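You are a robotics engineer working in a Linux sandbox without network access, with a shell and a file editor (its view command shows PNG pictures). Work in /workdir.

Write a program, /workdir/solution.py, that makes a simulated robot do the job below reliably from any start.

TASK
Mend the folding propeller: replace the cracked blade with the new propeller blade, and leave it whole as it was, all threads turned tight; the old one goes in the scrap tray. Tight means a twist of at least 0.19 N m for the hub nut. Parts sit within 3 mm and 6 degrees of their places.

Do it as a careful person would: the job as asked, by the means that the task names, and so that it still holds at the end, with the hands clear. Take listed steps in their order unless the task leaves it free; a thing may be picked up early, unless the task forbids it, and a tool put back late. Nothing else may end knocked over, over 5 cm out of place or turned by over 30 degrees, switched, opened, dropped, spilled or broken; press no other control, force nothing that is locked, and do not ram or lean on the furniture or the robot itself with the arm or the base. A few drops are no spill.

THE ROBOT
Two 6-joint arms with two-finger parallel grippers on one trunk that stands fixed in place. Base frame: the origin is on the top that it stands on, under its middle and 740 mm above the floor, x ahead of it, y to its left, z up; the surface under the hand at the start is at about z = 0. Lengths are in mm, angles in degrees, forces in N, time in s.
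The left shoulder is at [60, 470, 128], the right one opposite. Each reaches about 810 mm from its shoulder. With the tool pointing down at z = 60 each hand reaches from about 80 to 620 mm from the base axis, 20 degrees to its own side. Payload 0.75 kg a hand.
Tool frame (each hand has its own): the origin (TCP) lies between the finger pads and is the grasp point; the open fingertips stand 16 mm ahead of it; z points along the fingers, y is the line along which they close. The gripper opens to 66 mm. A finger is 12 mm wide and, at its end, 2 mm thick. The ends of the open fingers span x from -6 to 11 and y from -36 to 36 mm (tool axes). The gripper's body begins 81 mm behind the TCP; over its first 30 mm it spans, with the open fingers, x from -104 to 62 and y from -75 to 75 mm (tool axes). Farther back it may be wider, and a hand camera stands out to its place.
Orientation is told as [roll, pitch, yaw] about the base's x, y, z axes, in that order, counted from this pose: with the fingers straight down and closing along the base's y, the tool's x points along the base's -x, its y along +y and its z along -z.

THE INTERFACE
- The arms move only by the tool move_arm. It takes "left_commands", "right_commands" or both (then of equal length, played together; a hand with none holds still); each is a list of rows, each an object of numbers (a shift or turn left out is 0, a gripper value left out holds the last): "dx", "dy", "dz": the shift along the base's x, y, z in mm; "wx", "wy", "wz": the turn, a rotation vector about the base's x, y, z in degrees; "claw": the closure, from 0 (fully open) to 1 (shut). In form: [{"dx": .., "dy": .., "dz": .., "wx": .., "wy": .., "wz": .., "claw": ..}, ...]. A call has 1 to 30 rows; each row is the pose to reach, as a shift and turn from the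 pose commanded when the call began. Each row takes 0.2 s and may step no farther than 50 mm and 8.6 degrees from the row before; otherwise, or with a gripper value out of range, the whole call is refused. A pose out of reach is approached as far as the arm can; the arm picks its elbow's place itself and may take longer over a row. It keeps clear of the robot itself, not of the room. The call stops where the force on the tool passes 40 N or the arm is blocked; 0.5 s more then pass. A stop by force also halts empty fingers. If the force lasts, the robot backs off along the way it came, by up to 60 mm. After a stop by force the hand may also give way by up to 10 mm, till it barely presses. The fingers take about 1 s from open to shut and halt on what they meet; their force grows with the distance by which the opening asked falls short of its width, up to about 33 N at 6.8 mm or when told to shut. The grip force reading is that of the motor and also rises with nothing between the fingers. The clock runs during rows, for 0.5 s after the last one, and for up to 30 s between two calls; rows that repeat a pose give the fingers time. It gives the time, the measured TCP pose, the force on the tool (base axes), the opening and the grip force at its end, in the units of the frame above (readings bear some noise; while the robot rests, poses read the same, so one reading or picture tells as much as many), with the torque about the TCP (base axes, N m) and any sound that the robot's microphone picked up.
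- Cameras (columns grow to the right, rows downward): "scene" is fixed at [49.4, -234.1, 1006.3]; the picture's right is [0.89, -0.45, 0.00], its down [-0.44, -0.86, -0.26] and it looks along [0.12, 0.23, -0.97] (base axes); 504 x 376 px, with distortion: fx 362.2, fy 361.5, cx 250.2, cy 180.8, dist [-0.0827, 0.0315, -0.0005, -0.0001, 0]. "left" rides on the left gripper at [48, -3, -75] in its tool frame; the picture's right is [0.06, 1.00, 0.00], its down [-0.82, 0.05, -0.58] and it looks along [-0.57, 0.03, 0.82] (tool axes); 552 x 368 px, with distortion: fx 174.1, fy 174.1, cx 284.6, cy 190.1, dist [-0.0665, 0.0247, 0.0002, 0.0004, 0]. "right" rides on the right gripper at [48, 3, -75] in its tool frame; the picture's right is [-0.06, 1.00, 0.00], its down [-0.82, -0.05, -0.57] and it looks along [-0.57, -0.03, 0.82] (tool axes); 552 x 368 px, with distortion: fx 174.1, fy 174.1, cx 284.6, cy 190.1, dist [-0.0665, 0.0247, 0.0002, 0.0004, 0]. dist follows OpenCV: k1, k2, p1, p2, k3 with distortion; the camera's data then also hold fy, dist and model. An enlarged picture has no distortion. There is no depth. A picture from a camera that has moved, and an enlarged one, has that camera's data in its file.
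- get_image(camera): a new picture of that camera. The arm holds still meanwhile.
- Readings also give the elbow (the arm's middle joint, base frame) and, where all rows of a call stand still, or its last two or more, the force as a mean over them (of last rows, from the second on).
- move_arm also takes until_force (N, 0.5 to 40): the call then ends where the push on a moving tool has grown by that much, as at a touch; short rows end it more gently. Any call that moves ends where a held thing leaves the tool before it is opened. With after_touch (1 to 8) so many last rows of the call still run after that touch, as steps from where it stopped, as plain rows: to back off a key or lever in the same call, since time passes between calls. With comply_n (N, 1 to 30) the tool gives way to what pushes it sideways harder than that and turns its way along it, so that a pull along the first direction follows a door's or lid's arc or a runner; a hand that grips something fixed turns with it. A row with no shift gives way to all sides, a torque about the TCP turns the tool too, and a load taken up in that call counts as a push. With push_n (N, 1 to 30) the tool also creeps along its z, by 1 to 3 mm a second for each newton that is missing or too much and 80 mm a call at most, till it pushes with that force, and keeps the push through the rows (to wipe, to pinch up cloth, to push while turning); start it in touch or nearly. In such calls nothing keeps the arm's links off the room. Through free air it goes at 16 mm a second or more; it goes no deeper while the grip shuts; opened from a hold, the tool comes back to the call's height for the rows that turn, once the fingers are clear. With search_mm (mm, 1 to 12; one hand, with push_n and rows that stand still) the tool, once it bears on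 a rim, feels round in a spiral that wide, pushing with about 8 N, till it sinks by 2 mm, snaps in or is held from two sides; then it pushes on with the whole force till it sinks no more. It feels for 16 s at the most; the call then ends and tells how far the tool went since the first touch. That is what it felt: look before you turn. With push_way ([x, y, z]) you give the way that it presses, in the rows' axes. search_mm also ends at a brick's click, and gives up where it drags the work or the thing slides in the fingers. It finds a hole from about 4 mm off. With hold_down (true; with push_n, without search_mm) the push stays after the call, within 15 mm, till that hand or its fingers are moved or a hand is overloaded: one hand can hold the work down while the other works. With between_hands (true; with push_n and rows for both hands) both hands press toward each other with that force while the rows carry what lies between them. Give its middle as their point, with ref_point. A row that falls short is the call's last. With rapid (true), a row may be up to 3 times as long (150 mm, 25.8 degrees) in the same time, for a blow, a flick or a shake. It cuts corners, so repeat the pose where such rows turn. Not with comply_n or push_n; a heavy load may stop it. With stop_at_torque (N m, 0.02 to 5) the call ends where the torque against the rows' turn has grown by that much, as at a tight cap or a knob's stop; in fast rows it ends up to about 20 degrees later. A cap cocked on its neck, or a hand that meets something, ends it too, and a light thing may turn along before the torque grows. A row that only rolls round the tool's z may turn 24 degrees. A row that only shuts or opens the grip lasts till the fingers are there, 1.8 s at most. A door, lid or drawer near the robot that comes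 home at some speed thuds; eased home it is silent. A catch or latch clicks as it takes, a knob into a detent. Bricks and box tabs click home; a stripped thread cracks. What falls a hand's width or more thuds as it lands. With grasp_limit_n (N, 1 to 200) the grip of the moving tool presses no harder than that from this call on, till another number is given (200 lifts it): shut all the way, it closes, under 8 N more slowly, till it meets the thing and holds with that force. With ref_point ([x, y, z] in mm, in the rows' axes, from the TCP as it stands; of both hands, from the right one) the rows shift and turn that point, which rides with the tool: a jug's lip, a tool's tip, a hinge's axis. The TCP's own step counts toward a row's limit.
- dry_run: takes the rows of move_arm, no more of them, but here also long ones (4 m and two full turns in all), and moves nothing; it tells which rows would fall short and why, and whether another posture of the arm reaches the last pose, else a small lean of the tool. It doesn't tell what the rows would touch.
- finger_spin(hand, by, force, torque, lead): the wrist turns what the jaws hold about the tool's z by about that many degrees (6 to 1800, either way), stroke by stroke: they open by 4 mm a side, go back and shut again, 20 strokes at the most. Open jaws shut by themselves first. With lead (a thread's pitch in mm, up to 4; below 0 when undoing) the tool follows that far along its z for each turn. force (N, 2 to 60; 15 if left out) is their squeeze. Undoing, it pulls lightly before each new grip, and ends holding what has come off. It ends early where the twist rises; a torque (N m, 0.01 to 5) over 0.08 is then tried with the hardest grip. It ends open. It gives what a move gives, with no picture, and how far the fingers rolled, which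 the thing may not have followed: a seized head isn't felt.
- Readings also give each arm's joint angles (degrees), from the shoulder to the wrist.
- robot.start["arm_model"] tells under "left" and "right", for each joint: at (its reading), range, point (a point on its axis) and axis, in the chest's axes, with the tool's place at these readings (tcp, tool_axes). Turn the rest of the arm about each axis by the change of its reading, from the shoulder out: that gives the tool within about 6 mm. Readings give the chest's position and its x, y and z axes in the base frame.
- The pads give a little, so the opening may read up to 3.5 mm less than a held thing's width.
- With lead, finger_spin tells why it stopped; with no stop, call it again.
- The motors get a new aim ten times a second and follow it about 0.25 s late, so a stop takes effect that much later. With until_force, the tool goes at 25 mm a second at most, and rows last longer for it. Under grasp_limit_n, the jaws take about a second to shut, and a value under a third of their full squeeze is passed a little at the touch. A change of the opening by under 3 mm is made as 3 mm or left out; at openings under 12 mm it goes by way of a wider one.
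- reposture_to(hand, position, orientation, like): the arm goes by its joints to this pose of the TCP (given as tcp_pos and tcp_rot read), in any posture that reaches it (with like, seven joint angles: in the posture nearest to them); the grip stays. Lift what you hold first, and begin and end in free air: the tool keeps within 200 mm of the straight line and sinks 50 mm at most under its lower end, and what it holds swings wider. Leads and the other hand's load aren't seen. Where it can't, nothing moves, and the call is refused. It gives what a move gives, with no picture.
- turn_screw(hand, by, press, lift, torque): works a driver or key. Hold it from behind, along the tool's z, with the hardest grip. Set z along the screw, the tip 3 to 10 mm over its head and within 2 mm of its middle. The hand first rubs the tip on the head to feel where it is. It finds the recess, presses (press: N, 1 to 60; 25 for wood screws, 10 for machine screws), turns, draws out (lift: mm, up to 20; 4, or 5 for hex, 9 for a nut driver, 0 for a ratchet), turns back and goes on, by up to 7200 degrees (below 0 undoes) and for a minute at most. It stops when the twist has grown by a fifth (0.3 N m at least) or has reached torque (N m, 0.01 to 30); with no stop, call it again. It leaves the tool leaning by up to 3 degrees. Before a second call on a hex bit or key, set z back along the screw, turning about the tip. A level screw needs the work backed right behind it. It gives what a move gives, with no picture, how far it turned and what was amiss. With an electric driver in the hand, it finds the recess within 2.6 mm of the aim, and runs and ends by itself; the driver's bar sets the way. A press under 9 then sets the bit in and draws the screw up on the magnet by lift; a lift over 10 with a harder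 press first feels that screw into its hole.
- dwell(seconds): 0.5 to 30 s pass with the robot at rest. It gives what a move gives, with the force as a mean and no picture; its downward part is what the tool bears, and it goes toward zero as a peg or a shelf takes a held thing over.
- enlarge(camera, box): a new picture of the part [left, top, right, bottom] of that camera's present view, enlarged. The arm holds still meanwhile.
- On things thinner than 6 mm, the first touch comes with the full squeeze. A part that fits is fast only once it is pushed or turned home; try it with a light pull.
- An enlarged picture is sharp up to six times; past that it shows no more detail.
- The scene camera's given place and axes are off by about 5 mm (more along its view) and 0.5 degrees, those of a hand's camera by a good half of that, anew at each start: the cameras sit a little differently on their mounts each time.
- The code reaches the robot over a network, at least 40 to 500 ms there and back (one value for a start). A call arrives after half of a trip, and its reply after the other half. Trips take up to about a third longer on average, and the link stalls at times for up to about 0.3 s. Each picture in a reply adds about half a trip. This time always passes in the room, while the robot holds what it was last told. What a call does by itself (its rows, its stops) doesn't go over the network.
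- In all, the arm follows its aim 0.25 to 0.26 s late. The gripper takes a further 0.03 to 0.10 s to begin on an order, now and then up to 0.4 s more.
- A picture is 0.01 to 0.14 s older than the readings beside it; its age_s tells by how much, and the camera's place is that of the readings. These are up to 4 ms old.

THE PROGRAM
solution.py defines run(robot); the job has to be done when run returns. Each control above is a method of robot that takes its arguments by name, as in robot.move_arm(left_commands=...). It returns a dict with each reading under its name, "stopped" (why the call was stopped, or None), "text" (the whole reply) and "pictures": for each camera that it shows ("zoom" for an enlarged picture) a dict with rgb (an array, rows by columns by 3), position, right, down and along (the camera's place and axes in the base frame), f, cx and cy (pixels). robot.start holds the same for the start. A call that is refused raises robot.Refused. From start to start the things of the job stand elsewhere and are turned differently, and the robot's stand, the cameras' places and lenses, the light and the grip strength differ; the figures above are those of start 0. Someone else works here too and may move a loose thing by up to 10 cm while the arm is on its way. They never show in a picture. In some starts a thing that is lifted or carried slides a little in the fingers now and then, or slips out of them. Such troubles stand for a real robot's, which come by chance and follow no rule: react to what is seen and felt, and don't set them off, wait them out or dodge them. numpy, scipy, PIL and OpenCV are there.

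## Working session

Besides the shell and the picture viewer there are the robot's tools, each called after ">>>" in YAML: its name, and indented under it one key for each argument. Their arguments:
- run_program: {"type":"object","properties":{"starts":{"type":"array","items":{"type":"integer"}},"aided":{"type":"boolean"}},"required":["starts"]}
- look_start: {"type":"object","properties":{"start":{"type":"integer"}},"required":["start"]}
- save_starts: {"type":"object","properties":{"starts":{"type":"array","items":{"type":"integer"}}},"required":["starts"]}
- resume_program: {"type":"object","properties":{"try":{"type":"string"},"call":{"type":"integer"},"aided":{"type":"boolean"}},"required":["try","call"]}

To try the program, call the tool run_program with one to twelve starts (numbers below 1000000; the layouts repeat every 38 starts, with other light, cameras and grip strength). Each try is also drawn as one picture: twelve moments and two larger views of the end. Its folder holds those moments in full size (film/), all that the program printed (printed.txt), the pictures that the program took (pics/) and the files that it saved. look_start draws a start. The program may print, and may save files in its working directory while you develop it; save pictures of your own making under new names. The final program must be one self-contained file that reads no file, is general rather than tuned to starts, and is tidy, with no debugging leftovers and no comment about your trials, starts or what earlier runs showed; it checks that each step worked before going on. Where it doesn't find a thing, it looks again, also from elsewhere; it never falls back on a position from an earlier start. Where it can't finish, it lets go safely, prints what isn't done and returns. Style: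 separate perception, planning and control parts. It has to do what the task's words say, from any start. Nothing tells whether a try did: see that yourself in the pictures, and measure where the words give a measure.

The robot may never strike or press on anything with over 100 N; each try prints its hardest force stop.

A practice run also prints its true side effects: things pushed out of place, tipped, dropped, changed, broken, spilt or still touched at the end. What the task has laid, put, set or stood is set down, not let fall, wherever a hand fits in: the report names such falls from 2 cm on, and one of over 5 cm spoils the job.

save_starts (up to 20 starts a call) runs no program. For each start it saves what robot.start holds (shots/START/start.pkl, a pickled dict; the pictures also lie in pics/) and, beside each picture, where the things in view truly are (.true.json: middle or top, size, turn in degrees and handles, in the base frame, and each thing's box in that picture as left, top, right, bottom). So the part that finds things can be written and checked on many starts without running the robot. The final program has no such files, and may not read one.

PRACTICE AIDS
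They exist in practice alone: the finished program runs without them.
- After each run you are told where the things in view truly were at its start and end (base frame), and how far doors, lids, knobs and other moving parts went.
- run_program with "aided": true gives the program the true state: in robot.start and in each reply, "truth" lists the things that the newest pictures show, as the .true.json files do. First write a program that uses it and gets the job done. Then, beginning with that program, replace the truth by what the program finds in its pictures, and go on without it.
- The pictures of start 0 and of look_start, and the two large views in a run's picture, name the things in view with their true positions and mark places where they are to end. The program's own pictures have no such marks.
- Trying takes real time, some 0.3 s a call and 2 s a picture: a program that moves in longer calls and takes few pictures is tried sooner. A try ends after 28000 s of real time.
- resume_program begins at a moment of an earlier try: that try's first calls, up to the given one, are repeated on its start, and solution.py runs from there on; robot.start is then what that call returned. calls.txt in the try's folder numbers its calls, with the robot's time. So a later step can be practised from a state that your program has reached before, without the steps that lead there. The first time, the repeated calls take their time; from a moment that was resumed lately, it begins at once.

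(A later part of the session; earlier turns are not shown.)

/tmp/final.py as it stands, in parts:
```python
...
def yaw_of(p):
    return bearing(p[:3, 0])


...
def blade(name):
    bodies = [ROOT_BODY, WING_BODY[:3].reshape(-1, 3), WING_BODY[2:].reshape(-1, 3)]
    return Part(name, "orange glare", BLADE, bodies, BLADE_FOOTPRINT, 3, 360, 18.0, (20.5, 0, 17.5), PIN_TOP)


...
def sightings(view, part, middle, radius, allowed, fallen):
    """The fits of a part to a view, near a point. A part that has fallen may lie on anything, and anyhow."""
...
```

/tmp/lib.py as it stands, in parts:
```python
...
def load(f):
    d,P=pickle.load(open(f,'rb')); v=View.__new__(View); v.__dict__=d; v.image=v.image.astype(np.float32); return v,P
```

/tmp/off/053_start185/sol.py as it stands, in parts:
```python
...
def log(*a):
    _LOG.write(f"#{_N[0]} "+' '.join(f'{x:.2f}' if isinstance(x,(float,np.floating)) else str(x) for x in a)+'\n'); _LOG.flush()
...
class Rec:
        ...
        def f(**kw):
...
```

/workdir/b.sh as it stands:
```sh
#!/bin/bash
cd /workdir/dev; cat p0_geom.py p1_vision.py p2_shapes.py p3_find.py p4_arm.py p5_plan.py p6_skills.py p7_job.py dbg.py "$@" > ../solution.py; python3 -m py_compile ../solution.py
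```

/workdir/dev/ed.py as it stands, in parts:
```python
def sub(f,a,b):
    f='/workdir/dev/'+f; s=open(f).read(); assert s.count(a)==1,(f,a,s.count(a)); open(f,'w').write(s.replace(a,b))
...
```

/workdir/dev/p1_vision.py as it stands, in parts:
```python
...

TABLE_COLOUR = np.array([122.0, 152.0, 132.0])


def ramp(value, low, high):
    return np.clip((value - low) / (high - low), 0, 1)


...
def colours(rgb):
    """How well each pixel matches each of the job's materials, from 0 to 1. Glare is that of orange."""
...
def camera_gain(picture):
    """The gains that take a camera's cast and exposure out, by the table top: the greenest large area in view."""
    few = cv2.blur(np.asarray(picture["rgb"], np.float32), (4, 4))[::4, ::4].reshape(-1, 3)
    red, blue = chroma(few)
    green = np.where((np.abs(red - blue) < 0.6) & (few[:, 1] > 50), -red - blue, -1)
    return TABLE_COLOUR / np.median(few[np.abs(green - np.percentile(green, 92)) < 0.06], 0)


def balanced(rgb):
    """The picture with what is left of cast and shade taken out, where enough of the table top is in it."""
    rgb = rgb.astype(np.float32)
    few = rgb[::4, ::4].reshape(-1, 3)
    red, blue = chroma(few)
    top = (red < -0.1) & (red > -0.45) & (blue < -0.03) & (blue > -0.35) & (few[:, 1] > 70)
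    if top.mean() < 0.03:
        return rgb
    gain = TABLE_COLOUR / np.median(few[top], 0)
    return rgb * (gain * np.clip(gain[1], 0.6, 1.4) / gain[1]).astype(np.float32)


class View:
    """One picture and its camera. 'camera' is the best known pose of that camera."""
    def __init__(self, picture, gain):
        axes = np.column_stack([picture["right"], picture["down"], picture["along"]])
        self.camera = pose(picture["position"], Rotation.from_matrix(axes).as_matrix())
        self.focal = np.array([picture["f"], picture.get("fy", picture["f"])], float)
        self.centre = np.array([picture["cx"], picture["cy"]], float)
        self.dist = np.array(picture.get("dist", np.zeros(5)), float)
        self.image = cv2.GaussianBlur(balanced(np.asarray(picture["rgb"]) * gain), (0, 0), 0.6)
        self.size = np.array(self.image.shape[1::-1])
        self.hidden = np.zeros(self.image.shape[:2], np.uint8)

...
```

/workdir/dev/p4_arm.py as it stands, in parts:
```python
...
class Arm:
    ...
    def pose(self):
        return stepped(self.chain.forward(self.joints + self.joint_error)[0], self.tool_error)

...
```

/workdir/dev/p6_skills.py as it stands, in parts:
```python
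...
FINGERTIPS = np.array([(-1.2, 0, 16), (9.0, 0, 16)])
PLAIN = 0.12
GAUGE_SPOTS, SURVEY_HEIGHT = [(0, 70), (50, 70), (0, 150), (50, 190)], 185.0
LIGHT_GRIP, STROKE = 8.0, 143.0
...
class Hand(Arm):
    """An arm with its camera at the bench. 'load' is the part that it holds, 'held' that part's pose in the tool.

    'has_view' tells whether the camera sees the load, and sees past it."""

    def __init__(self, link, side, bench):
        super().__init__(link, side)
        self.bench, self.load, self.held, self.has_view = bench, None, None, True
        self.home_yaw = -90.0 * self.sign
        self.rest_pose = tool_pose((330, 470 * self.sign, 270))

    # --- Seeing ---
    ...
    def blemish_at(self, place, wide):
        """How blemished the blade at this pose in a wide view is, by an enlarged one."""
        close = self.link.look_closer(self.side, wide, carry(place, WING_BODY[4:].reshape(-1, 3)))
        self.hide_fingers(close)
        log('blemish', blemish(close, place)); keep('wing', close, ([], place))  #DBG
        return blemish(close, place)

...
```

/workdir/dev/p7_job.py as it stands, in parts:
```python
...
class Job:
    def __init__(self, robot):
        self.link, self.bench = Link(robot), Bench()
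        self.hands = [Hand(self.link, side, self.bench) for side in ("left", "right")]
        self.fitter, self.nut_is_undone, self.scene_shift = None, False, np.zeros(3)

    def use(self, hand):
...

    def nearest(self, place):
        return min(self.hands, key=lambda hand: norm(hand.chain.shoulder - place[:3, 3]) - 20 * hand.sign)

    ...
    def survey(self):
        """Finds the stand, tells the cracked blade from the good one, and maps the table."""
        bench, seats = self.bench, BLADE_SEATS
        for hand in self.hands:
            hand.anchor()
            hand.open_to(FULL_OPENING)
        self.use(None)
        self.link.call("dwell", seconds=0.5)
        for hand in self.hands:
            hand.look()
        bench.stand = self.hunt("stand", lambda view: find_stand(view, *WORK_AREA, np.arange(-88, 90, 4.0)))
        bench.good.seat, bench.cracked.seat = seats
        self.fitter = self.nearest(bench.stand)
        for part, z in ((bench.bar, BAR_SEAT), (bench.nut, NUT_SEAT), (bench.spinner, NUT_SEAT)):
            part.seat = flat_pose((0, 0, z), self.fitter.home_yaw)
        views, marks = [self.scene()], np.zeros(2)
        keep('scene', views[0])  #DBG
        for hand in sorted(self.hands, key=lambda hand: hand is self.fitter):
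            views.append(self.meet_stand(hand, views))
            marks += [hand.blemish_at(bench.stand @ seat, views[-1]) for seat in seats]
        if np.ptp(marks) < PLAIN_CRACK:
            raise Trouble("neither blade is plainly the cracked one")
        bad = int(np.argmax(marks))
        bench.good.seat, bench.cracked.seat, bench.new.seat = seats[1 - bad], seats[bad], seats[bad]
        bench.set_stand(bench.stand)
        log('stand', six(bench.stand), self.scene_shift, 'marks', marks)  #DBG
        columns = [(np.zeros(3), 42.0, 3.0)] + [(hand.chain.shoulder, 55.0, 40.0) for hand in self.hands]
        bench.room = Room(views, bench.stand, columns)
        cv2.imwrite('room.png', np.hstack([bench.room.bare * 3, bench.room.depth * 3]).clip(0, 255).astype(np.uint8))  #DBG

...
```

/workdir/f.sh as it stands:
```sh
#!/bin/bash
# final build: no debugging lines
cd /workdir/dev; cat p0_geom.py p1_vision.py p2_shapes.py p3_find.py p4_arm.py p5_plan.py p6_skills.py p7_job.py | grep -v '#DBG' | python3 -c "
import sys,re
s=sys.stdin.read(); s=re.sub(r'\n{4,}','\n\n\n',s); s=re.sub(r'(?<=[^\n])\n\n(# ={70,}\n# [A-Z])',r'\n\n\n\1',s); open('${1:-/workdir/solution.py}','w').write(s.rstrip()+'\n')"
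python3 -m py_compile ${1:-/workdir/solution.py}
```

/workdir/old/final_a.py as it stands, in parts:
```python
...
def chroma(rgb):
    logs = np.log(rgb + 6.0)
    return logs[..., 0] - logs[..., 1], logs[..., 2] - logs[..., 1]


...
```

```bash
cd /workdir && cat > /tmp/oe2.py <<'E'
import sys,json,cv2,numpy as np,importlib.util,glob
sp=importlib.util.spec_from_file_location('s','/workdir/old/final_a.py'); s=importlib.util.module_from_spec(sp); sp.loader.exec_module(s)
np.set_printoptions(precision=3,suppress=True,linewidth=170)
R='/workdir/runs/060_start1026/pics/'
for n in ('000_left','015_left','222_left'):
    im=cv2.imread(R+n+'.png')[:,:,::-1].astype(np.float32); f=cv2.blur(im,(4,4))[::2,::2].reshape(-1,3)
    r,b=s.chroma(f); t=(-r-b>0.1)&(abs(r-b)<0.2)
    print(n)
    for lo in range(120,256,15):
        m=t&(f[:,0]>=lo)&(f[:,0]<lo+15)
        if m.sum()>10: print('  ',lo,m.sum(),np.median(f[m],0),np.median(r[m]),np.median(b[m]))
im=cv2.imread(R+'222_left.png')[:,:,::-1]
for y in (60,90,120): print(y,[tuple(int(v) for v in im[y,x]) for x in range(270,400,8)])
E
python3 /tmp/oe2.py
```

```text
000_left
   120 116 [127.438 136.75  119.75 ] -0.0763824 -0.12850666
   135 156 [143.562 156.188 136.25 ] -0.08479166 -0.12875414
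   150 179 [159.062 176.938 152.375] -0.10668659 -0.15490007
   165 228 [173.094 197.781 167.469] -0.1285882 -0.16542053
   180 442 [189.344 218.688 182.875] -0.14072728 -0.17674804
   195 913 [203.938 236.062 196.312] -0.14959669 -0.17828512
   210 1274 [218.25  252.188 214.688] -0.1359036 -0.14959788
   225 4014 [236.125 254.812 233.562] -0.07342529 -0.08443427
   240 1943 [241.562 254.812 239.062] -0.05212593 -0.062033653
   255 15 [255.    255.    214.938] 0.0 -0.16353369
015_left
   120 241 [128.188 144.688 123.812] -0.119930744 -0.1544838
   135 462 [143.906 165.562 139.062] -0.1396687 -0.17134285
   150 800 [158.5   185.375 155.25 ] -0.15658283 -0.17436838
   165 1255 [173.125 204.    170.   ] -0.16573858 -0.17808294
   180 2717 [190.812 226.438 187.75 ] -0.17028904 -0.18415165
   195 8188 [201.    239.688 198.5  ] -0.17310858 -0.18463373
   210 1060 [212.5   252.188 210.438] -0.16163564 -0.17468834
   225 484 [232.156 254.438 227.719] -0.086684704 -0.10684204
   240 149 [242.25  254.75  235.938] -0.04863453 -0.074347496
222_left
   120 185 [127.625 138.5   119.438] -0.07588482 -0.12882185
   135 238 [142.812 160.344 135.188] -0.110795975 -0.15916586
   150 343 [157.875 179.062 150.125] -0.12488651 -0.17543554
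   165 337 [173.188 199.688 166.188] -0.13905096 -0.17989826
   180 494 [188.281 218.656 181.344] -0.14545035 -0.18692517
   195 1021 [203.562 236.5   196.062] -0.15084028 -0.1862917
   210 2386 [219.281 254.125 213.625] -0.13723302 -0.16291523
   225 6525 [235.    254.812 232.812] -0.07842779 -0.08786154
   240 1869 [241.188 254.812 239.125] -0.053428173 -0.062018394
   255 35 [255.    254.938 215.812] 0.00023937225 -0.16268778
60 [(219, 255, 217), (196, 237, 194), (159, 190, 155), (253, 238, 172), (255, 255, 184), (254, 238, 165), (254, 212, 143), (255, 205, 141), (176, 137, 98), (216, 166, 109), (255, 231, 156), (254, 196, 111), (255, 208, 112), (254, 215, 112), (254, 218, 114), (255, 221, 125), (255, 255, 187)]
90 [(255, 236, 163), (255, 209, 144), (250, 191, 132), (204, 153, 105), (255, 176, 96), (255, 187, 95), (255, 198, 100), (255, 205, 104), (255, 210, 108), (255, 214, 111), (255, 216, 113), (255, 254, 171), (255, 255, 198), (255, 239, 164), (255, 255, 171), (254, 255, 191), (254, 255, 208)]
120 [(137, 90, 53), (255, 188, 91), (254, 197, 95), (255, 204, 104), (255, 210, 109), (255, 211, 113), (249, 189, 118), (255, 235, 163), (255, 255, 178), (252, 238, 159), (190, 211, 168), (212, 250, 208), (228, 255, 225), (233, 254, 230), (235, 255, 232), (233, 254, 232), (237, 255, 235)]
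```

```bash
cd /workdir && cp -r dev old/dev_ctx14 && cat dev/ed.py && grep -h "marks" runs/05[4-7]_start*/log.txt | wc -l && for d in runs/05[3-7]_start*; do grep -h "blemish" $d/log.txt | awk '{printf "%s ", $3}'; echo; done | awk '{a=$1-$2; b=$3-$4; printf "%.2f/%.2f  ", a, b} END {print ""}'; grep -n "fitter\|nearest" dev/p5_plan.py dev/p6_skills.py; sed -n '/^def plan_grip/,/^def plan_drag/p' dev/p5_plan.py; sed -n '/^def plan_parking/,/^def /p' dev/p5_plan.py
```

```text
def sub(f,a,b):
    f='/workdir/dev/'+f; s=open(f).read(); assert s.count(a)==1,(f,a,s.count(a)); open(f,'w').write(s.replace(a,b))
def between(f,a,b,new):
    f='/workdir/dev/'+f; s=open(f).read(); assert s.count(a)==1,(a,s.count(a)); i=s.index(a); j=s.index(b,i+1) if b else len(s); open(f,'w').write(s[:i]+new+s[j:])
24
-1.00/-1.00  -1.00/-1.00  -1.00/-1.00  -1.00/-1.00  -1.00/-1.00  -1.00/-1.00  -1.00/-1.00  -1.00/-1.00  -1.00/-1.00  -1.00/-1.00  -1.00/-1.00  -1.00/-1.00  -1.00/-1.00  -1.00/-1.00  -1.00/-1.00  -1.00/-1.00  -1.00/-1.00  -1.00/-1.00  -1.00/-1.00  -1.00/-1.00  -1.00/-1.00  -1.00/-1.00  -1.00/-1.00  -1.00/-1.00  -1.00/-1.00  -1.00/-1.00  -1.00/-1.00  -1.00/-1.00  -1.00/-1.00  -1.00/-1.00  -1.00/-1.00  -1.00/-1.00  -1.00/-1.00  -1.00/-1.00  -1.00/-1.00  -1.00/-1.00  -0.12/-0.38  -0.09/-0.09  -0.11/-0.24  -0.12/-0.26  -0.11/-0.23  -0.09/-0.25  -0.12/-0.12  -0.11/-0.21  -0.17/-0.10  -0.19/-0.10  -0.11/-0.17  -0.11/-0.14  -0.12/-0.14  -0.36/-0.09  -0.14/-0.26  -0.12/-0.21  -0.13/-0.11  -0.13/-0.11  -0.12/-0.22  -0.12/-0.23  -0.13/-0.10  -0.12/-0.18  -0.12/-0.24  -0.17/-0.11  
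dev/p5_plan.py:70:    """Of the poses in which a part looks the same, the one nearest to this yaw; on its side, the one with y level."""
def plan_grip(arms, bench, part, places):
    """The arm and the grip that most easily take a part and, if they can, bring it to one of the places.

    Also gives the part's pose as that grip counts it. Of equally good arms, the first is chosen."""
    options, relief = [], bench.relief(part)
    for rank, arm in enumerate(arms):
        yaw = yaw_of(bench.stand) + arm.home_yaw
        for twist in (0,) if part.mounted or part.is_blade else range(-135, 181, 45):
            start = facing(part, part.pose, yaw + twist)
            for price, grip in grips(part):
                tool = start @ grip
                price += effort(arm, tool) + (0 if part.is_blade else 3 * rank + abs(twist) / 15)
                if not part.mounted:
                    price += crowding(bench, part, tool) + 3 * clash(bench, relief, tool, part.width + 20)
                price += min([MOST_EFFORT] + [effort(arm, facing(part, place, yaw) @ grip) for place in places])
                options.append((price, arm, grip, start))
    price, arm, grip, start = min(options, key=lambda option: option[0])
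    log('grip', part.name, arm.side, six(grip), six(start), price)  #DBG
    if np.isinf(price):
        raise Trouble(f"no hand can reach the {part.name}")
    return arm, grip, start


def plan_route(arm, room, start, goal, load):
    """The price and the waypoints of the clearest level way between two poses; load is in the tool's frame."""
    first, last = arm.chain.reach(start), arm.chain.reach(goal)
    if first is None or last is None:
        return np.inf, [goal]
    midway = arm.chain.forward((first + last) / 2)[0][:3, :3]
    if max(norm(gap(goal, start)[3:]), abs(last[5] - first[5])) < 120:
        midway = stepped(start, gap(goal, start) / 2)[:3, :3]
    a, b = start[:3, 3], goal[:3, 3]
    outline, options = np.vstack([HAND_OUTLINE, load]), []
    for corner in ((a + b) / 2, np.r_[a[0], b[1:]], np.r_[b[0], a[1], b[2]]):
        for route in ([pose(corner, midway), goal],
                      [pose(a, midway), pose(a, goal[:3, :3]), pose(corner, goal[:3, :3]), goal],
                      [pose(corner, start[:3, :3]), pose(b, start[:3, :3]), pose(b, midway), goal]):
            line = line_through([start, *route], 20, 8)
            price = len(line) / 10 + room.intrusion(np.vstack([carry(tool, outline) for tool in line]))
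            options.append((price + max(strain(arm, tool) for tool in [*line[::4], *route]), route))
    return min(options, key=lambda option: option[0])


def poking(arm, bench, relief, point):
    """The price and the pose of the tool with the tips of its shut fingers at this point.

    Beside the robot's mast, the tool may lean away from it."""
    yaw, axis, options = yaw_of(bench.stand) + arm.home_yaw, unit(np.cross(Z, point)), []
    for twist, lean in product(range(-135, 181, 45), (0, 20, 35) if norm(point[:2]) < MAST_BERTH else (0,)):
        tool = stepped(tool_pose(point, yaw + twist), np.r_[0, 0, 0, lean * axis]) @ pose(-FINGERTIP)
        options.append((abs(twist) / 45 + lean / 4 + 3 * clash(bench, relief, tool, 0) + effort(arm, tool), tool))
    return min(options, key=lambda option: option[0])


def plan_drag(arm, bench, part):
def plan_parking(arm, taker, bench):
    """A pose for an arm's load on the bare table: near the stand, clear of the rest, and easy for the taker."""
    part, grip, relief = arm.load, inverse(arm.held), bench.relief(arm.load)
    spine = np.outer(np.linspace(*np.sort(part.points[:, 0])[[0, -1]] + (13, -13), 7), X)
    parked = [other.pose[:2, 3] for other in bench.others(part) if not other.mounted]
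    options = []
    for x, y, resting in product(PARKING_XS, PARKING_YS, resting_poses(arm)):
        place = bench.stand @ shifted(resting, (x, y, 0))
        space = bench.space(carry(place, spine), part).min()
        if space > 35 and all(norm(place[:2, 3] - other) > 78 for other in parked):
            swept = np.vstack([carry(tool, HAND_OUTLINE) for tool in line_through([arm.pose, place @ grip], 20, 8)])
            stretch = max(norm(gap(place, pose(taker.chain.shoulder))[:2]) - EASY_REACH, 0)
            cramp = max(48 - space, 0) / 2 + max(MAST_BERTH - norm(place[:2, 3]), 0) / 5
            price = np.hypot(x, y) / 20 + cramp + stretch / 10 + bench.room.intrusion(swept)
            options.append((price + 3 * clash(bench, relief, place @ grip, part.width + 16), place))
    options = [(price + effort(arm, place @ grip), place) for price, place in options]
    price, place = min(options, key=lambda option: option[0], default=(np.inf, None))
    if np.isinf(price):
        raise Trouble(f"there is no room to put the {part.name} down")
    log('parking', part.name, six(inverse(bench.stand) @ place), six(place)[:2], price)  #DBG
    return place


def tray_places(tray):
```

```bash
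cd /workdir/dev && python3 - <<'E'
from ed import *
sub('p1_vision.py','''def balanced(rgb):''','''def developed(raw, gain):
    """A picture times its camera's gain. Where overexposure has cut a channel off, the others tell how bright it was.

    Green alone is cut off on the table top; red on the warm materials, which differ in their blue as well."""
    rgb, cut = raw * gain, ramp(raw, 246.0, 253.0)
    green = (rgb * TABLE_COLOUR[1] / TABLE_COLOUR)[..., ::2].min(-1)
    red = rgb[..., 1] * np.exp(np.interp(chroma(rgb)[1], *WARM_CHROMAS))
    rgb[..., 0] += cut[..., 0] * np.maximum(red - rgb[..., 0], 0)
    rgb[..., 1] += cut[..., 1] * (1 - cut[..., 0]) * np.maximum(green - rgb[..., 1], 0)
    return rgb


def balanced(rgb):''')
sub('p1_vision.py','''TABLE_COLOUR = np.array([122.0, 152.0, 132.0])
''','''TABLE_COLOUR = np.array([122.0, 152.0, 132.0])
# The blue and the red chroma of yellow, orange, wood and white.
WARM_CHROMAS = np.array([(-1.1, 0.1), (-0.85, 0.7), (-0.58, 0.68), (-0.5, 0.55), (-0.42, 0.24), (-0.1, 0.0)]).T
''')
sub('p1_vision.py','balanced(np.asarray(picture["rgb"]) * gain)','balanced(developed(np.asarray(picture["rgb"]), gain))')
E
cd /workdir && ./f.sh /tmp/new.py && cat > /tmp/oe3.py <<'E'
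import sys,json,cv2,numpy as np,importlib.util,glob,time
sp=importlib.util.spec_from_file_location('s','/tmp/new.py'); s=importlib.util.module_from_spec(sp); sp.loader.exec_module(s)
np.set_printoptions(precision=2,suppress=True,linewidth=170)
def pic(p):
    d=json.load(open(p+'.json')); d['rgb']=cv2.imread(p+'.png')[:,:,::-1].copy(); return d
R='/workdir/runs/060_start1026/pics/'
g=s.camera_gain(pic(R+'000_left')); rows=[]
for n in ('222_left','018_left','016_zoom'):
    t=time.time(); v=s.View(pic(R+n),g); print(time.time()-t)
    k=s.colours(v.image)
    m=np.dstack([np.maximum(k['orange'],k['glare']),k['table'],k['wood']])*255+k['pale'][...,None]*200
    rows.append(np.hstack([np.clip(v.image,0,255),np.clip(m,0,255)]).astype(np.uint8))
    if n=='222_left':
        for f in s.sightings(v,s.blade('b'),(175,293),170,None,False): print(f.pose[:3,3],s.yaw_of(f.pose),f.support,f.count)
cv2.imwrite('/tmp/m.png',np.vstack(rows)[:,:,::-1])
E
python3 /tmp/oe3.py
```

```text
0.04210376739501953
[125.89 273.32  17.85] 32.097336657914084 0.8461538461538461 209
[254.04 350.84  12.45] -148.94383347864388 0.48846153846153845 127
[126.26 274.26  20.84] 31.88369598569761 0.8380566801619433 207
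[252.86 350.88  18.09] -149.11039229650794 0.5461538461538461 142
[255.51 352.06  12.46] -148.77972059181536 0.5 130
[125.87 273.29  17.82] 32.104867641629895 0.8421052631578947 208
[255.09 352.76  19.7 ] -148.92037685911507 0.46153846153846156 120
[126.24 274.22  20.72] 31.881846964748846 0.8461538461538461 209
0.028523683547973633
0.029105663299560547
```

View /tmp/m.png

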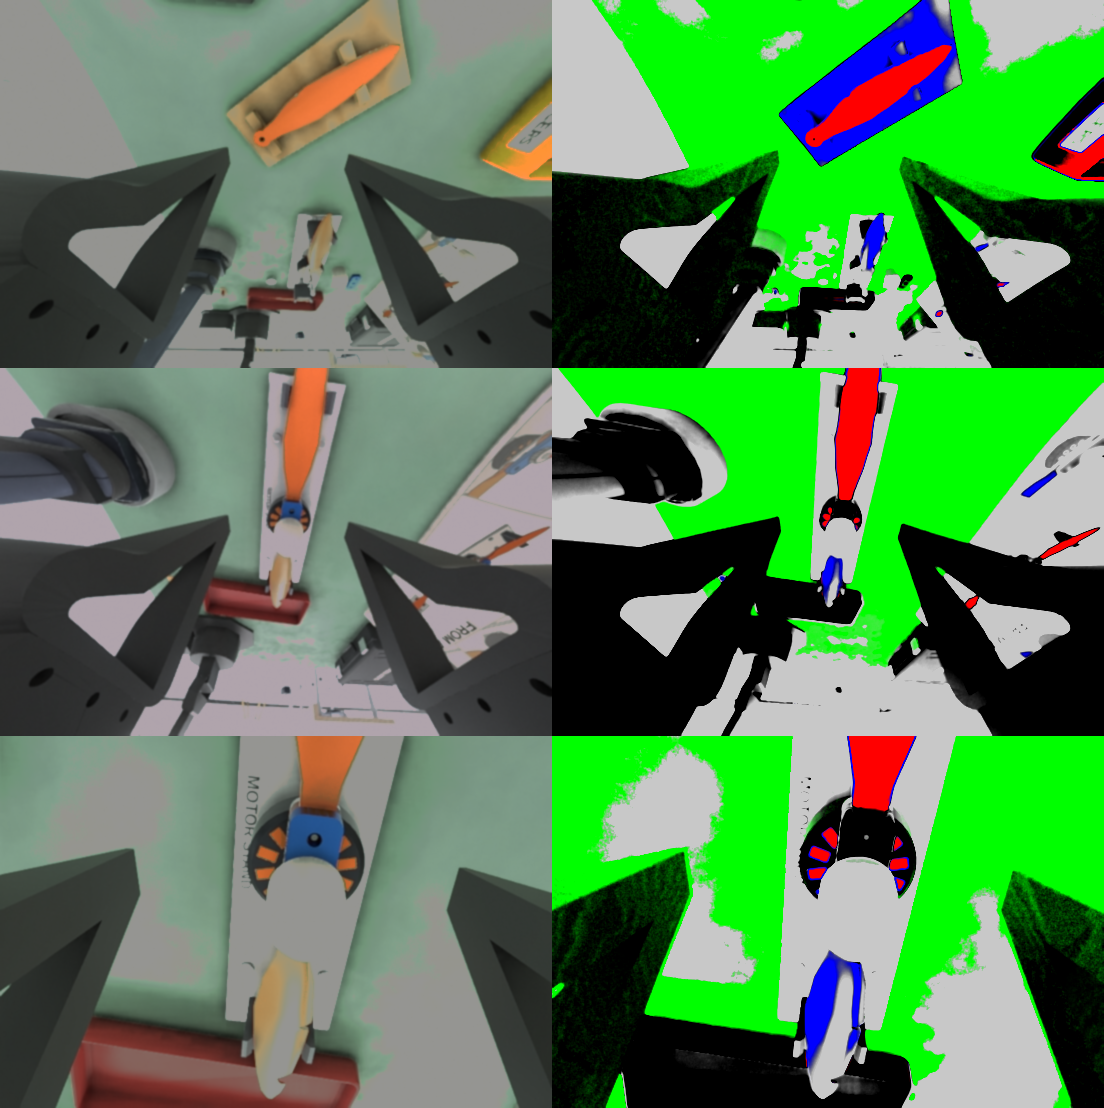

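```bash
cd /workdir/dev && python3 - <<'E'
from ed import *
sub('p1_vision.py','''    red = rgb[..., 1] * np.exp(np.interp(chroma(rgb)[1], *WARM_CHROMAS))
''','''    red = rgb[..., 1] * np.exp(np.minimum(np.interp(chroma(rgb)[1], *WARM_CHROMAS), 0.7 - 0.5 * cut[..., 1]))
''')
sub('p6_skills.py','''        self.home_yaw = -90.0 * self.sign
''','''        self.is_dazzled = link.gains[side][1] < DAZZLED_GAIN
        self.home_yaw = -90.0 * self.sign
''')
sub('p6_skills.py','''PLAIN = 0.12
''','''PLAIN, DAZZLED_GAIN = 0.12, 0.72
''')
sub('p6_skills.py',"""    'has_view' tells whether the camera sees the load, and sees past it.\"\"\"""","""    'has_view' tells whether the camera sees the load, and sees past it; 'is_dazzled' whether it is overexposed.\"\"\"""")
sub('p7_job.py','''        self.fitter, self.nut_is_undone, self.scene_shift = None, False, np.zeros(3)
''','''        self.clear_sighted = [hand for hand in self.hands if not hand.is_dazzled] or self.hands
        self.fitter, self.nut_is_undone, self.scene_shift = None, False, np.zeros(3)
''')
sub('p7_job.py','''    def nearest(self, place):
        return min(self.hands, key''','''    def nearest(self, place, hands=None):
        return min(hands or self.hands, key''')
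sub('p7_job.py','self.fitter = self.nearest(bench.stand)','self.fitter = self.nearest(bench.stand, self.clear_sighted)')
sub('p7_job.py','''            marks += [hand.blemish_at(bench.stand @ seat, views[-1]) for seat in seats]
''','''            if hand in self.clear_sighted:
                marks += [hand.blemish_at(bench.stand @ seat, views[-1]) for seat in seats]
''')
E
cat > bright.py <<'E'

# test harness: overexposes one camera
BRIGHT_CAMERAS=['left','right','scene']; BRIGHT_LEVEL=265
class Bright:
    def __init__(self,robot):
        self.robot=robot; self.Refused=robot.Refused
        k=int(abs(robot.start['left_tcp_pos'][0])*10+abs(robot.start['right_tcp_pos'][1])*10)
        self.cam=BRIGHT_CAMERAS[k%len(BRIGHT_CAMERAS)]
        self.f=max(1.0,BRIGHT_LEVEL*camera_gain(robot.start['pictures'][self.cam])[1]/152)
        if min(camera_gain(p)[1] for p in robot.start['pictures'].values())<0.7: self.f=1.0
        print('bright',self.cam,round(self.f,2)); log('bright',self.cam,self.f)
        self.start=self.fix(robot.start,None)
    def fix(self,r,cam):
        r=dict(r); r['pictures']={k:({**v,'rgb':np.clip(np.asarray(v['rgb'])*self.f,0,255).astype(np.uint8)} if (cam if k=='zoom' else k)==self.cam else v) for k,v in (r.get('pictures') or {}).items()}
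        return r
    def __getattr__(self,name):
        return lambda **kw: self.fix(getattr(self.robot,name)(**kw),kw.get('camera'))
_run2=run
def run(robot): _run2(Bright(robot))
E
cd /workdir && ./b.sh bright.py && du -sh runs | cat; cat /tmp/end.py
```

```text
67G	runs
import pickle,sys,glob,re
for d in sorted(glob.glob(f'/workdir/runs/{sys.argv[1]}_start*')):
    R=pickle.load(open(d+'/rec.pkl','rb')); last={}
    mx=0
    for n,(name,kw,r) in enumerate(R):
        for s in ('left','right'):
            f=r.get(s+'_force')
            if f: mx=max(mx,sum(v*v for v in f)**.5)
        for t in r.get('truth') or []:
            if 'centre' in t and any(k in t['name'] for k in ('propeller','cracked','clamp','nut','spinner')):
                k=t['name']
                if k=='propeller blade': k+=('R' if t['yaw']<0 else 'L')
                last[k]=(t['tilt'],t['centre'][2])
    tw=[l.split('twists')[1].split('w')[0] for l in open(d+'/log.txt') if 'twists' in l]
    tw=[max(map(float,re.findall(r'-?\d+\.\d*',x))) for x in tw]
    print(d[-12:],{k[:4]+k[-1]:v for k,v in last.items()},tw,round(mx))
```

```bash
cd /workdir && find runs/0[0-4]?_start* runs/05[0-3]_start* -maxdepth 1 \( -name 'v[0-9]*.pkl' -o -name 'v[0-9]*.png' \) -delete; df -h /workdir | tail -1
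```

```text
/dev/vda        252G   39G   43G  48% /
```

>>> run_program:
  starts: [1026,300,301,302,303,304,305,306,307,308]
  aided: true

```text
start 1026: the program ran to its end; ended at 731 s after 611 calls; force stops 0; side effects: none; picture: runs/061_start1026/film.png
truly, at the start (base frame, mm): propeller blade middle [175.0, 293.0, 28.0], turned 37.0 degrees; propeller blade middle [215.0, 53.0, 49.0], turned 90.0 degrees; clamp bar middle [215.0, -50.0, 57.0], turned -90.0 degrees; spinner middle [215.0, -50.0, 85.0], turned -90.0 degrees; cracked blade middle [215.0, -153.0, 49.0], turned -90.0 degrees; scrap tray top [170.0, -275.0, 4.0], turned -95.0 degrees; scrap tray middle [170.0, -275.0, 14.0], turned -95.0 degrees; leaflet middle [545.0, -91.0, 133.0], turned -92.0 degrees; blade rest middle [173.0, 292.0, 12.0], turned -53.0 degrees; parts bin middle [550.0, 290.0, 30.0], turned -90.0 degrees; copper link middle [-20.0, -250.0, 8.0], turned -90.0 degrees
truly, at the end (base frame, mm): propeller blade middle [215.0, -153.0, 49.0], turned -90.0 degrees; propeller blade middle [215.0, 53.0, 49.0], turned 90.0 degrees; clamp bar middle [215.0, -50.0, 57.0], turned -91.0 degrees; hub nut middle [215.0, -50.0, 69.0], turned -35.0 degrees; spinner middle [215.0, -50.0, 85.0], turned -90.0 degrees; cracked blade middle [169.0, -276.0, 8.0], turned 175.0 degrees; scrap tray top [170.0, -275.0, 4.0], turned -95.0 degrees; field case middle [570.0, -480.0, 38.0], turned -90.0 degrees; parts bin middle [550.0, 460.0, 30.0], turned -90.0 degrees; scrap tray middle [170.0, -275.0, 14.0], turned -95.0 degrees; blade rest middle [173.0, 292.0, 12.0], turned -53.0 degrees; parts bin middle [550.0, 290.0, 30.0], turned -90.0 degrees
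bright scene 1.0
Could not fit the new blade: the new blade is not on its seat.
The propeller is mended.

start 300: the program ran to its end; ended at 747 s after 448 calls; force stops 0; side effects: none; picture: runs/061_start300/film.png
truly, at the start (base frame, mm): propeller blade middle [241.0, 245.0, 28.0], turned -23.0 degrees; propeller blade middle [215.0, 53.0, 49.0], turned 90.0 degrees; clamp bar middle [215.0, -50.0, 57.0], turned -90.0 degrees; spinner middle [215.0, -50.0, 85.0], turned -90.0 degrees; cracked blade middle [215.0, -153.0, 49.0], turned -90.0 degrees; scrap tray top [297.0, -372.0, 4.0], turned -82.0 degrees; leaflet middle [545.0, -57.0, 133.0], turned -80.0 degrees; scrap tray middle [297.0, -372.0, 14.0], turned -82.0 degrees; blade rest middle [240.0, 245.0, 12.0], turned -113.0 degrees; parts bin middle [550.0, 290.0, 30.0], turned -90.0 degrees; copper link middle [-20.0, -250.0, 8.0], turned -90.0 degrees
truly, at the end (base frame, mm): propeller blade middle [215.0, -153.0, 49.0], turned -90.0 degrees; propeller blade middle [215.0, 53.0, 49.0], turned 90.0 degrees; clamp bar middle [215.0, -50.0, 57.0], turned -91.0 degrees; hub nut middle [215.0, -50.0, 69.0], turned -82.0 degrees; spinner middle [215.0, -50.0, 85.0], turned -90.0 degrees; cracked blade middle [296.0, -368.0, 8.0], turned -172.0 degrees; scrap tray top [297.0, -372.0, 4.0], turned -82.0 degrees; scrap tray middle [297.0, -372.0, 14.0], turned -82.0 degrees; field case middle [570.0, -480.0, 38.0], turned -90.0 degrees; parts bin middle [550.0, 460.0, 30.0], turned -90.0 degrees; blade rest middle [240.0, 245.0, 12.0], turned -113.0 degrees; parts bin middle [550.0, 290.0, 30.0], turned -90.0 degrees
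bright scene 2.5
The propeller is mended.

start 301: the program ran to its end; ended at 836 s after 518 calls; force stops 0; side effects: none; picture: runs/061_start301/film.png
truly, at the start (base frame, mm): propeller blade middle [277.0, 416.0, 28.0], turned 8.0 degrees; propeller blade middle [215.0, 203.0, 49.0], turned 90.0 degrees; clamp bar middle [215.0, 100.0, 57.0], turned -90.0 degrees; spinner middle [215.0, 100.0, 85.0], turned -90.0 degrees; cracked blade middle [215.0, -3.0, 49.0], turned -90.0 degrees; scrap tray top [313.0, -246.0, 4.0], turned -110.0 degrees; field case middle [570.0, -330.0, 38.0], turned -90.0 degrees; blade rest middle [275.0, 416.0, 12.0], turned -82.0 degrees; scrap tray middle [313.0, -246.0, 14.0], turned -110.0 degrees; leaflet middle [560.0, 94.0, 133.0], turned -102.0 degrees; parts bin middle [550.0, 440.0, 30.0], turned -90.0 degrees
truly, at the end (base frame, mm): propeller blade middle [215.0, -3.0, 49.0], turned -90.0 degrees; propeller blade middle [215.0, 203.0, 49.0], turned 90.0 degrees; clamp bar middle [215.0, 100.0, 57.0], turned -91.0 degrees; spinner middle [215.0, 100.0, 85.0], turned -91.0 degrees; cracked blade middle [317.0, -241.0, 8.0], turned -20.0 degrees; scrap tray top [313.0, -246.0, 4.0], turned -110.0 degrees; blade rest middle [275.0, 416.0, 12.0], turned -82.0 degrees; parts bin middle [550.0, 440.0, 30.0], turned -90.0 degrees; scrap tray middle [313.0, -246.0, 14.0], turned -110.0 degrees; parts bin middle [550.0, 610.0, 30.0], turned -90.0 degrees; field case middle [570.0, -330.0, 38.0], turned -90.0 degrees
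bright right 1.99
Could not fit the new blade: the left arm did not get there: stopped in row 4 (left hand): the held thing left the tool; the commanded pose is now the measured one.
The propeller is mended.

start 302: the program ran to its end; ended at 631 s after 449 calls; force stops 0; side effects: none; picture: runs/061_start302/film.png
truly, at the start (base frame, mm): propeller blade middle [279.0, 344.0, 28.0], turned -37.0 degrees; propeller blade middle [215.0, 153.0, 49.0], turned 90.0 degrees; clamp bar middle [215.0, 50.0, 57.0], turned -90.0 degrees; spinner middle [215.0, 50.0, 85.0], turned -90.0 degrees; cracked blade middle [215.0, -53.0, 49.0], turned -90.0 degrees; scrap tray top [188.0, -273.0, 4.0], turned -94.0 degrees; blade rest middle [278.0, 345.0, 12.0], turned -127.0 degrees; leaflet middle [571.0, 92.0, 133.0], turned -90.0 degrees; parts bin middle [550.0, 390.0, 30.0], turned -90.0 degrees; scrap tray middle [188.0, -273.0, 14.0], turned -94.0 degrees; copper link middle [-20.0, -150.0, 8.0], turned -90.0 degrees; parts bin middle [550.0, 560.0, 30.0], turned -90.0 degrees
truly, at the end (base frame, mm): propeller blade middle [215.0, -52.0, 49.0], turned -90.0 degrees; propeller blade middle [215.0, 153.0, 49.0], turned 90.0 degrees; clamp bar middle [215.0, 50.0, 57.0], turned -90.0 degrees; spinner middle [215.0, 50.0, 85.0], turned -91.0 degrees; cracked blade middle [188.0, -275.0, 8.0], turned 176.0 degrees; scrap tray top [188.0, -273.0, 4.0], turned -94.0 degrees; blade rest middle [278.0, 345.0, 12.0], turned -127.0 degrees; field case middle [570.0, -380.0, 38.0], turned -90.0 degrees; parts bin middle [550.0, 390.0, 30.0], turned -90.0 degrees; parts bin middle [550.0, 560.0, 30.0], turned -90.0 degrees; scrap tray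 middle [188.0, -273.0, 14.0], turned -94.0 degrees
bright right 1.83
The propeller is mended.

start 303: the program ran to its end; ended at 624 s after 480 calls; force stops 0; side effects: none; picture: runs/061_start303/film.png
truly, at the start (base frame, mm): propeller blade middle [250.0, 349.0, 28.0], turned 16.0 degrees; propeller blade middle [215.0, 153.0, 49.0], turned 90.0 degrees; clamp bar middle [215.0, 50.0, 57.0], turned -90.0 degrees; spinner middle [215.0, 50.0, 85.0], turned -90.0 degrees; cracked blade middle [215.0, -53.0, 49.0], turned -90.0 degrees; scrap tray top [308.0, -267.0, 4.0], turned -98.0 degrees; leaflet middle [508.0, 74.0, 133.0], turned -88.0 degrees; blade rest middle [248.0, 348.0, 12.0], turned -74.0 degrees; scrap tray middle [308.0, -267.0, 14.0], turned -98.0 degrees; parts bin middle [550.0, 390.0, 30.0], turned -90.0 degrees; field case middle [570.0, -380.0, 38.0], turned -90.0 degrees
truly, at the end (base frame, mm): propeller blade middle [215.0, -53.0, 49.0], turned -90.0 degrees; propeller blade middle [215.0, 153.0, 49.0], turned 90.0 degrees; clamp bar middle [215.0, 50.0, 57.0], turned -90.0 degrees; spinner middle [215.0, 50.0, 85.0], turned -91.0 degrees; cracked blade middle [306.0, -267.0, 8.0], turned -8.0 degrees; scrap tray top [308.0, -267.0, 4.0], turned -98.0 degrees; blade rest middle [248.0, 348.0, 12.0], turned -74.0 degrees; scrap tray middle [308.0, -267.0, 14.0], turned -98.0 degrees; field case middle [570.0, -380.0, 38.0], turned -90.0 degrees; parts bin middle [550.0, 390.0, 30.0], turned -90.0 degrees
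bright scene 1.65
Could not start the hub nut: the hub nut is not where it was.
The propeller is mended.

start 304: the program ran to its end; ended at 709 s after 550 calls; force stops 0; side effects: none; picture: runs/061_start304/film.png
truly, at the start (base frame, mm): propeller blade middle [175.0, 293.0, 28.0], turned 37.0 degrees; propeller blade middle [215.0, 53.0, 49.0], turned 90.0 degrees; clamp bar middle [215.0, -50.0, 57.0], turned -90.0 degrees; spinner middle [215.0, -50.0, 85.0], turned -90.0 degrees; cracked blade middle [215.0, -153.0, 49.0], turned -90.0 degrees; scrap tray top [170.0, -275.0, 4.0], turned -95.0 degrees; leaflet middle [545.0, -91.0, 133.0], turned -92.0 degrees; scrap tray middle [170.0, -275.0, 14.0], turned -95.0 degrees; blade rest middle [173.0, 292.0, 12.0], turned -53.0 degrees; parts bin middle [550.0, 290.0, 30.0], turned -90.0 degrees; copper link middle [-20.0, -250.0, 8.0], turned -90.0 degrees; field case middle [570.0, -480.0, 38.0], turned -90.0 degrees
truly, at the end (base frame, mm): propeller blade middle [215.0, -153.0, 49.0], turned -90.0 degrees; propeller blade middle [215.0, 53.0, 49.0], turned 90.0 degrees; clamp bar middle [215.0, -50.0, 57.0], turned -90.0 degrees; spinner middle [215.0, -50.0, 85.0], turned -90.0 degrees; cracked blade middle [168.0, -278.0, 8.0], turned 174.0 degrees; scrap tray top [170.0, -275.0, 4.0], turned -95.0 degrees; field case middle [570.0, -480.0, 38.0], turned -90.0 degrees; parts bin middle [550.0, 460.0, 30.0], turned -90.0 degrees; scrap tray middle [170.0, -275.0, 14.0], turned -95.0 degrees; blade rest middle [173.0, 292.0, 12.0], turned -53.0 degrees; parts bin middle [550.0, 290.0, 30.0], turned -90.0 degrees
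bright scene 1.9
The propeller is mended.

start 305: the program ran to its end; ended at 709 s after 553 calls; force stops 0; side effects: none; picture: runs/061_start305/film.png
truly, at the start (base frame, mm): propeller blade middle [172.0, 288.0, 28.0], turned 32.0 degrees; propeller blade middle [165.0, 103.0, 49.0], turned 90.0 degrees; clamp bar middle [165.0, 0.0, 57.0], turned -90.0 degrees; spinner middle [165.0, 0.0, 85.0], turned -90.0 degrees; cracked blade middle [165.0, -103.0, 49.0], turned -90.0 degrees; scrap tray top [130.0, -250.0, 4.0], turned -111.0 degrees; leaflet middle [482.0, -15.0, 133.0], turned -94.0 degrees; blade rest middle [170.0, 288.0, 12.0], turned -58.0 degrees; scrap tray middle [130.0, -250.0, 14.0], turned -111.0 degrees; parts bin middle [500.0, 340.0, 30.0], turned -90.0 degrees; field case middle [520.0, -430.0, 38.0], turned -90.0 degrees
truly, at the end (base frame, mm): propeller blade middle [165.0, -103.0, 49.0], turned -90.0 degrees; propeller blade middle [165.0, 103.0, 49.0], turned 90.0 degrees; clamp bar middle [165.0, 0.0, 57.0], turned -90.0 degrees; spinner middle [165.0, 0.0, 85.0], turned -90.0 degrees; cracked blade middle [132.0, -249.0, 8.0], turned -21.0 degrees; scrap tray top [130.0, -250.0, 4.0], turned -111.0 degrees; field case middle [520.0, -430.0, 38.0], turned -90.0 degrees; parts bin middle [500.0, 510.0, 30.0], turned -90.0 degrees; parts bin middle [500.0, 340.0, 30.0], turned -90.0 degrees; blade rest middle [170.0, 288.0, 12.0], turned -58.0 degrees; scrap tray middle [130.0, -250.0, 14.0], turned -111.0 degrees
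bright left 1.86
Could not fit the new blade: the new blade is not on its seat.
Could not fit the clamp bar: the clamp bar is not where it was.
The propeller is mended.

start 306: the program ran to its end; ended at 686 s after 550 calls; force stops 0; side effects: none; picture: runs/061_start306/film.png
truly, at the start (base frame, mm): propeller blade middle [115.0, 266.0, 28.0], turned 25.0 degrees; propeller blade middle [165.0, 103.0, 49.0], turned 90.0 degrees; clamp bar middle [165.0, 0.0, 57.0], turned -90.0 degrees; spinner middle [165.0, 0.0, 85.0], turned -90.0 degrees; cracked blade middle [165.0, -103.0, 49.0], turned -90.0 degrees; scrap tray top [143.0, -276.0, 4.0], turned -93.0 degrees; leaflet middle [516.0, -18.0, 133.0], turned -99.0 degrees; blade rest middle [113.0, 265.0, 12.0], turned -65.0 degrees; scrap tray middle [143.0, -276.0, 14.0], turned -93.0 degrees; parts bin middle [500.0, 340.0, 30.0], turned -90.0 degrees; field case middle [520.0, -430.0, 38.0], turned -90.0 degrees
truly, at the end (base frame, mm): propeller blade middle [165.0, -103.0, 49.0], turned -90.0 degrees; propeller blade middle [165.0, 103.0, 49.0], turned 90.0 degrees; clamp bar middle [166.0, 0.0, 57.0], turned -90.0 degrees; spinner middle [165.0, 0.0, 85.0], turned -90.0 degrees; cracked blade middle [143.0, -275.0, 8.0], turned 177.0 degrees; scrap tray top [143.0, -276.0, 4.0], turned -93.0 degrees; field case middle [520.0, -430.0, 38.0], turned -90.0 degrees; parts bin middle [500.0, 510.0, 30.0], turned -90.0 degrees; parts bin middle [500.0, 340.0, 30.0], turned -90.0 degrees; scrap tray middle [143.0, -276.0, 14.0], turned -93.0 degrees; blade rest middle [113.0, 265.0, 12.0], turned -65.0 degrees
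bright right 1.7
The propeller is mended.

start 307: the program ran to its end; ended at 597 s after 459 calls; force stops 0; side effects: none; picture: runs/061_start307/film.png
truly, at the start (base frame, mm): propeller blade middle [269.0, 372.0, 28.0], turned -5.0 degrees; propeller blade middle [215.0, 153.0, 49.0], turned 90.0 degrees; clamp bar middle [215.0, 50.0, 57.0], turned -90.0 degrees; spinner middle [215.0, 50.0, 85.0], turned -90.0 degrees; cracked blade middle [215.0, -53.0, 49.0], turned -90.0 degrees; scrap tray top [247.0, -273.0, 4.0], turned -72.0 degrees; leaflet middle [549.0, 48.0, 133.0], turned -94.0 degrees; blade rest middle [267.0, 372.0, 12.0], turned -95.0 degrees; parts bin middle [550.0, 390.0, 30.0], turned -90.0 degrees; scrap tray middle [247.0, -273.0, 14.0], turned -72.0 degrees; parts bin middle [550.0, 560.0, 30.0], turned -90.0 degrees; field case middle [570.0, -380.0, 38.0], turned -90.0 degrees
truly, at the end (base frame, mm): propeller blade middle [215.0, -53.0, 49.0], turned -90.0 degrees; propeller blade middle [215.0, 153.0, 49.0], turned 90.0 degrees; clamp bar middle [215.0, 50.0, 57.0], turned -90.0 degrees; spinner middle [215.0, 50.0, 85.0], turned -90.0 degrees; cracked blade middle [250.0, -272.0, 8.0], turned -162.0 degrees; scrap tray top [247.0, -273.0, 4.0], turned -72.0 degrees; blade rest middle [267.0, 372.0, 12.0], turned -95.0 degrees; scrap tray middle [247.0, -273.0, 14.0], turned -72.0 degrees; parts bin middle [550.0, 390.0, 30.0], turned -90.0 degrees; parts bin middle [550.0, 560.0, 30.0], turned -90.0 degrees; field case middle [570.0, -380.0, 38.0], turned -90.0 degrees
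bright right 1.85
The propeller is mended.

start 308: the program ran to its end; ended at 563 s after 440 calls; force stops 0; side effects: none; picture: runs/061_start308/film.png
truly, at the start (base frame, mm): propeller blade middle [288.0, 428.0, 28.0], turned 15.0 degrees; propeller blade middle [215.0, 203.0, 49.0], turned 90.0 degrees; clamp bar middle [215.0, 100.0, 57.0], turned -90.0 degrees; spinner middle [215.0, 100.0, 85.0], turned -90.0 degrees; cracked blade middle [215.0, -3.0, 49.0], turned -90.0 degrees; scrap tray top [227.0, -221.0, 4.0], turned -127.0 degrees; field case middle [570.0, -330.0, 38.0], turned -90.0 degrees; blade rest middle [286.0, 427.0, 12.0], turned -75.0 degrees; parts bin middle [550.0, 440.0, 30.0], turned -90.0 degrees; scrap tray middle [227.0, -221.0, 14.0], turned -127.0 degrees; parts bin middle [550.0, 610.0, 30.0], turned -90.0 degrees; leaflet middle [497.0, 100.0, 133.0], turned -99.0 degrees
truly, at the end (base frame, mm): propeller blade middle [215.0, -2.0, 49.0], turned -90.0 degrees; propeller blade middle [215.0, 203.0, 49.0], turned 90.0 degrees; clamp bar middle [215.0, 100.0, 57.0], turned -90.0 degrees; spinner middle [215.0, 100.0, 85.0], turned -89.0 degrees; cracked blade middle [228.0, -220.0, 8.0], turned -38.0 degrees; scrap tray top [227.0, -221.0, 4.0], turned -127.0 degrees; blade rest middle [286.0, 427.0, 12.0], turned -75.0 degrees; parts bin middle [550.0, 440.0, 30.0], turned -90.0 degrees; field case middle [570.0, -330.0, 38.0], turned -90.0 degrees; parts bin middle [550.0, 610.0, 30.0], turned -90.0 degrees; scrap tray middle [227.0, -221.0, 14.0], turned -127.0 degrees; leaflet middle [497.0, 100.0, 133.0], turned -99.0 degrees
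bright scene 1.9
The propeller is mended.
```

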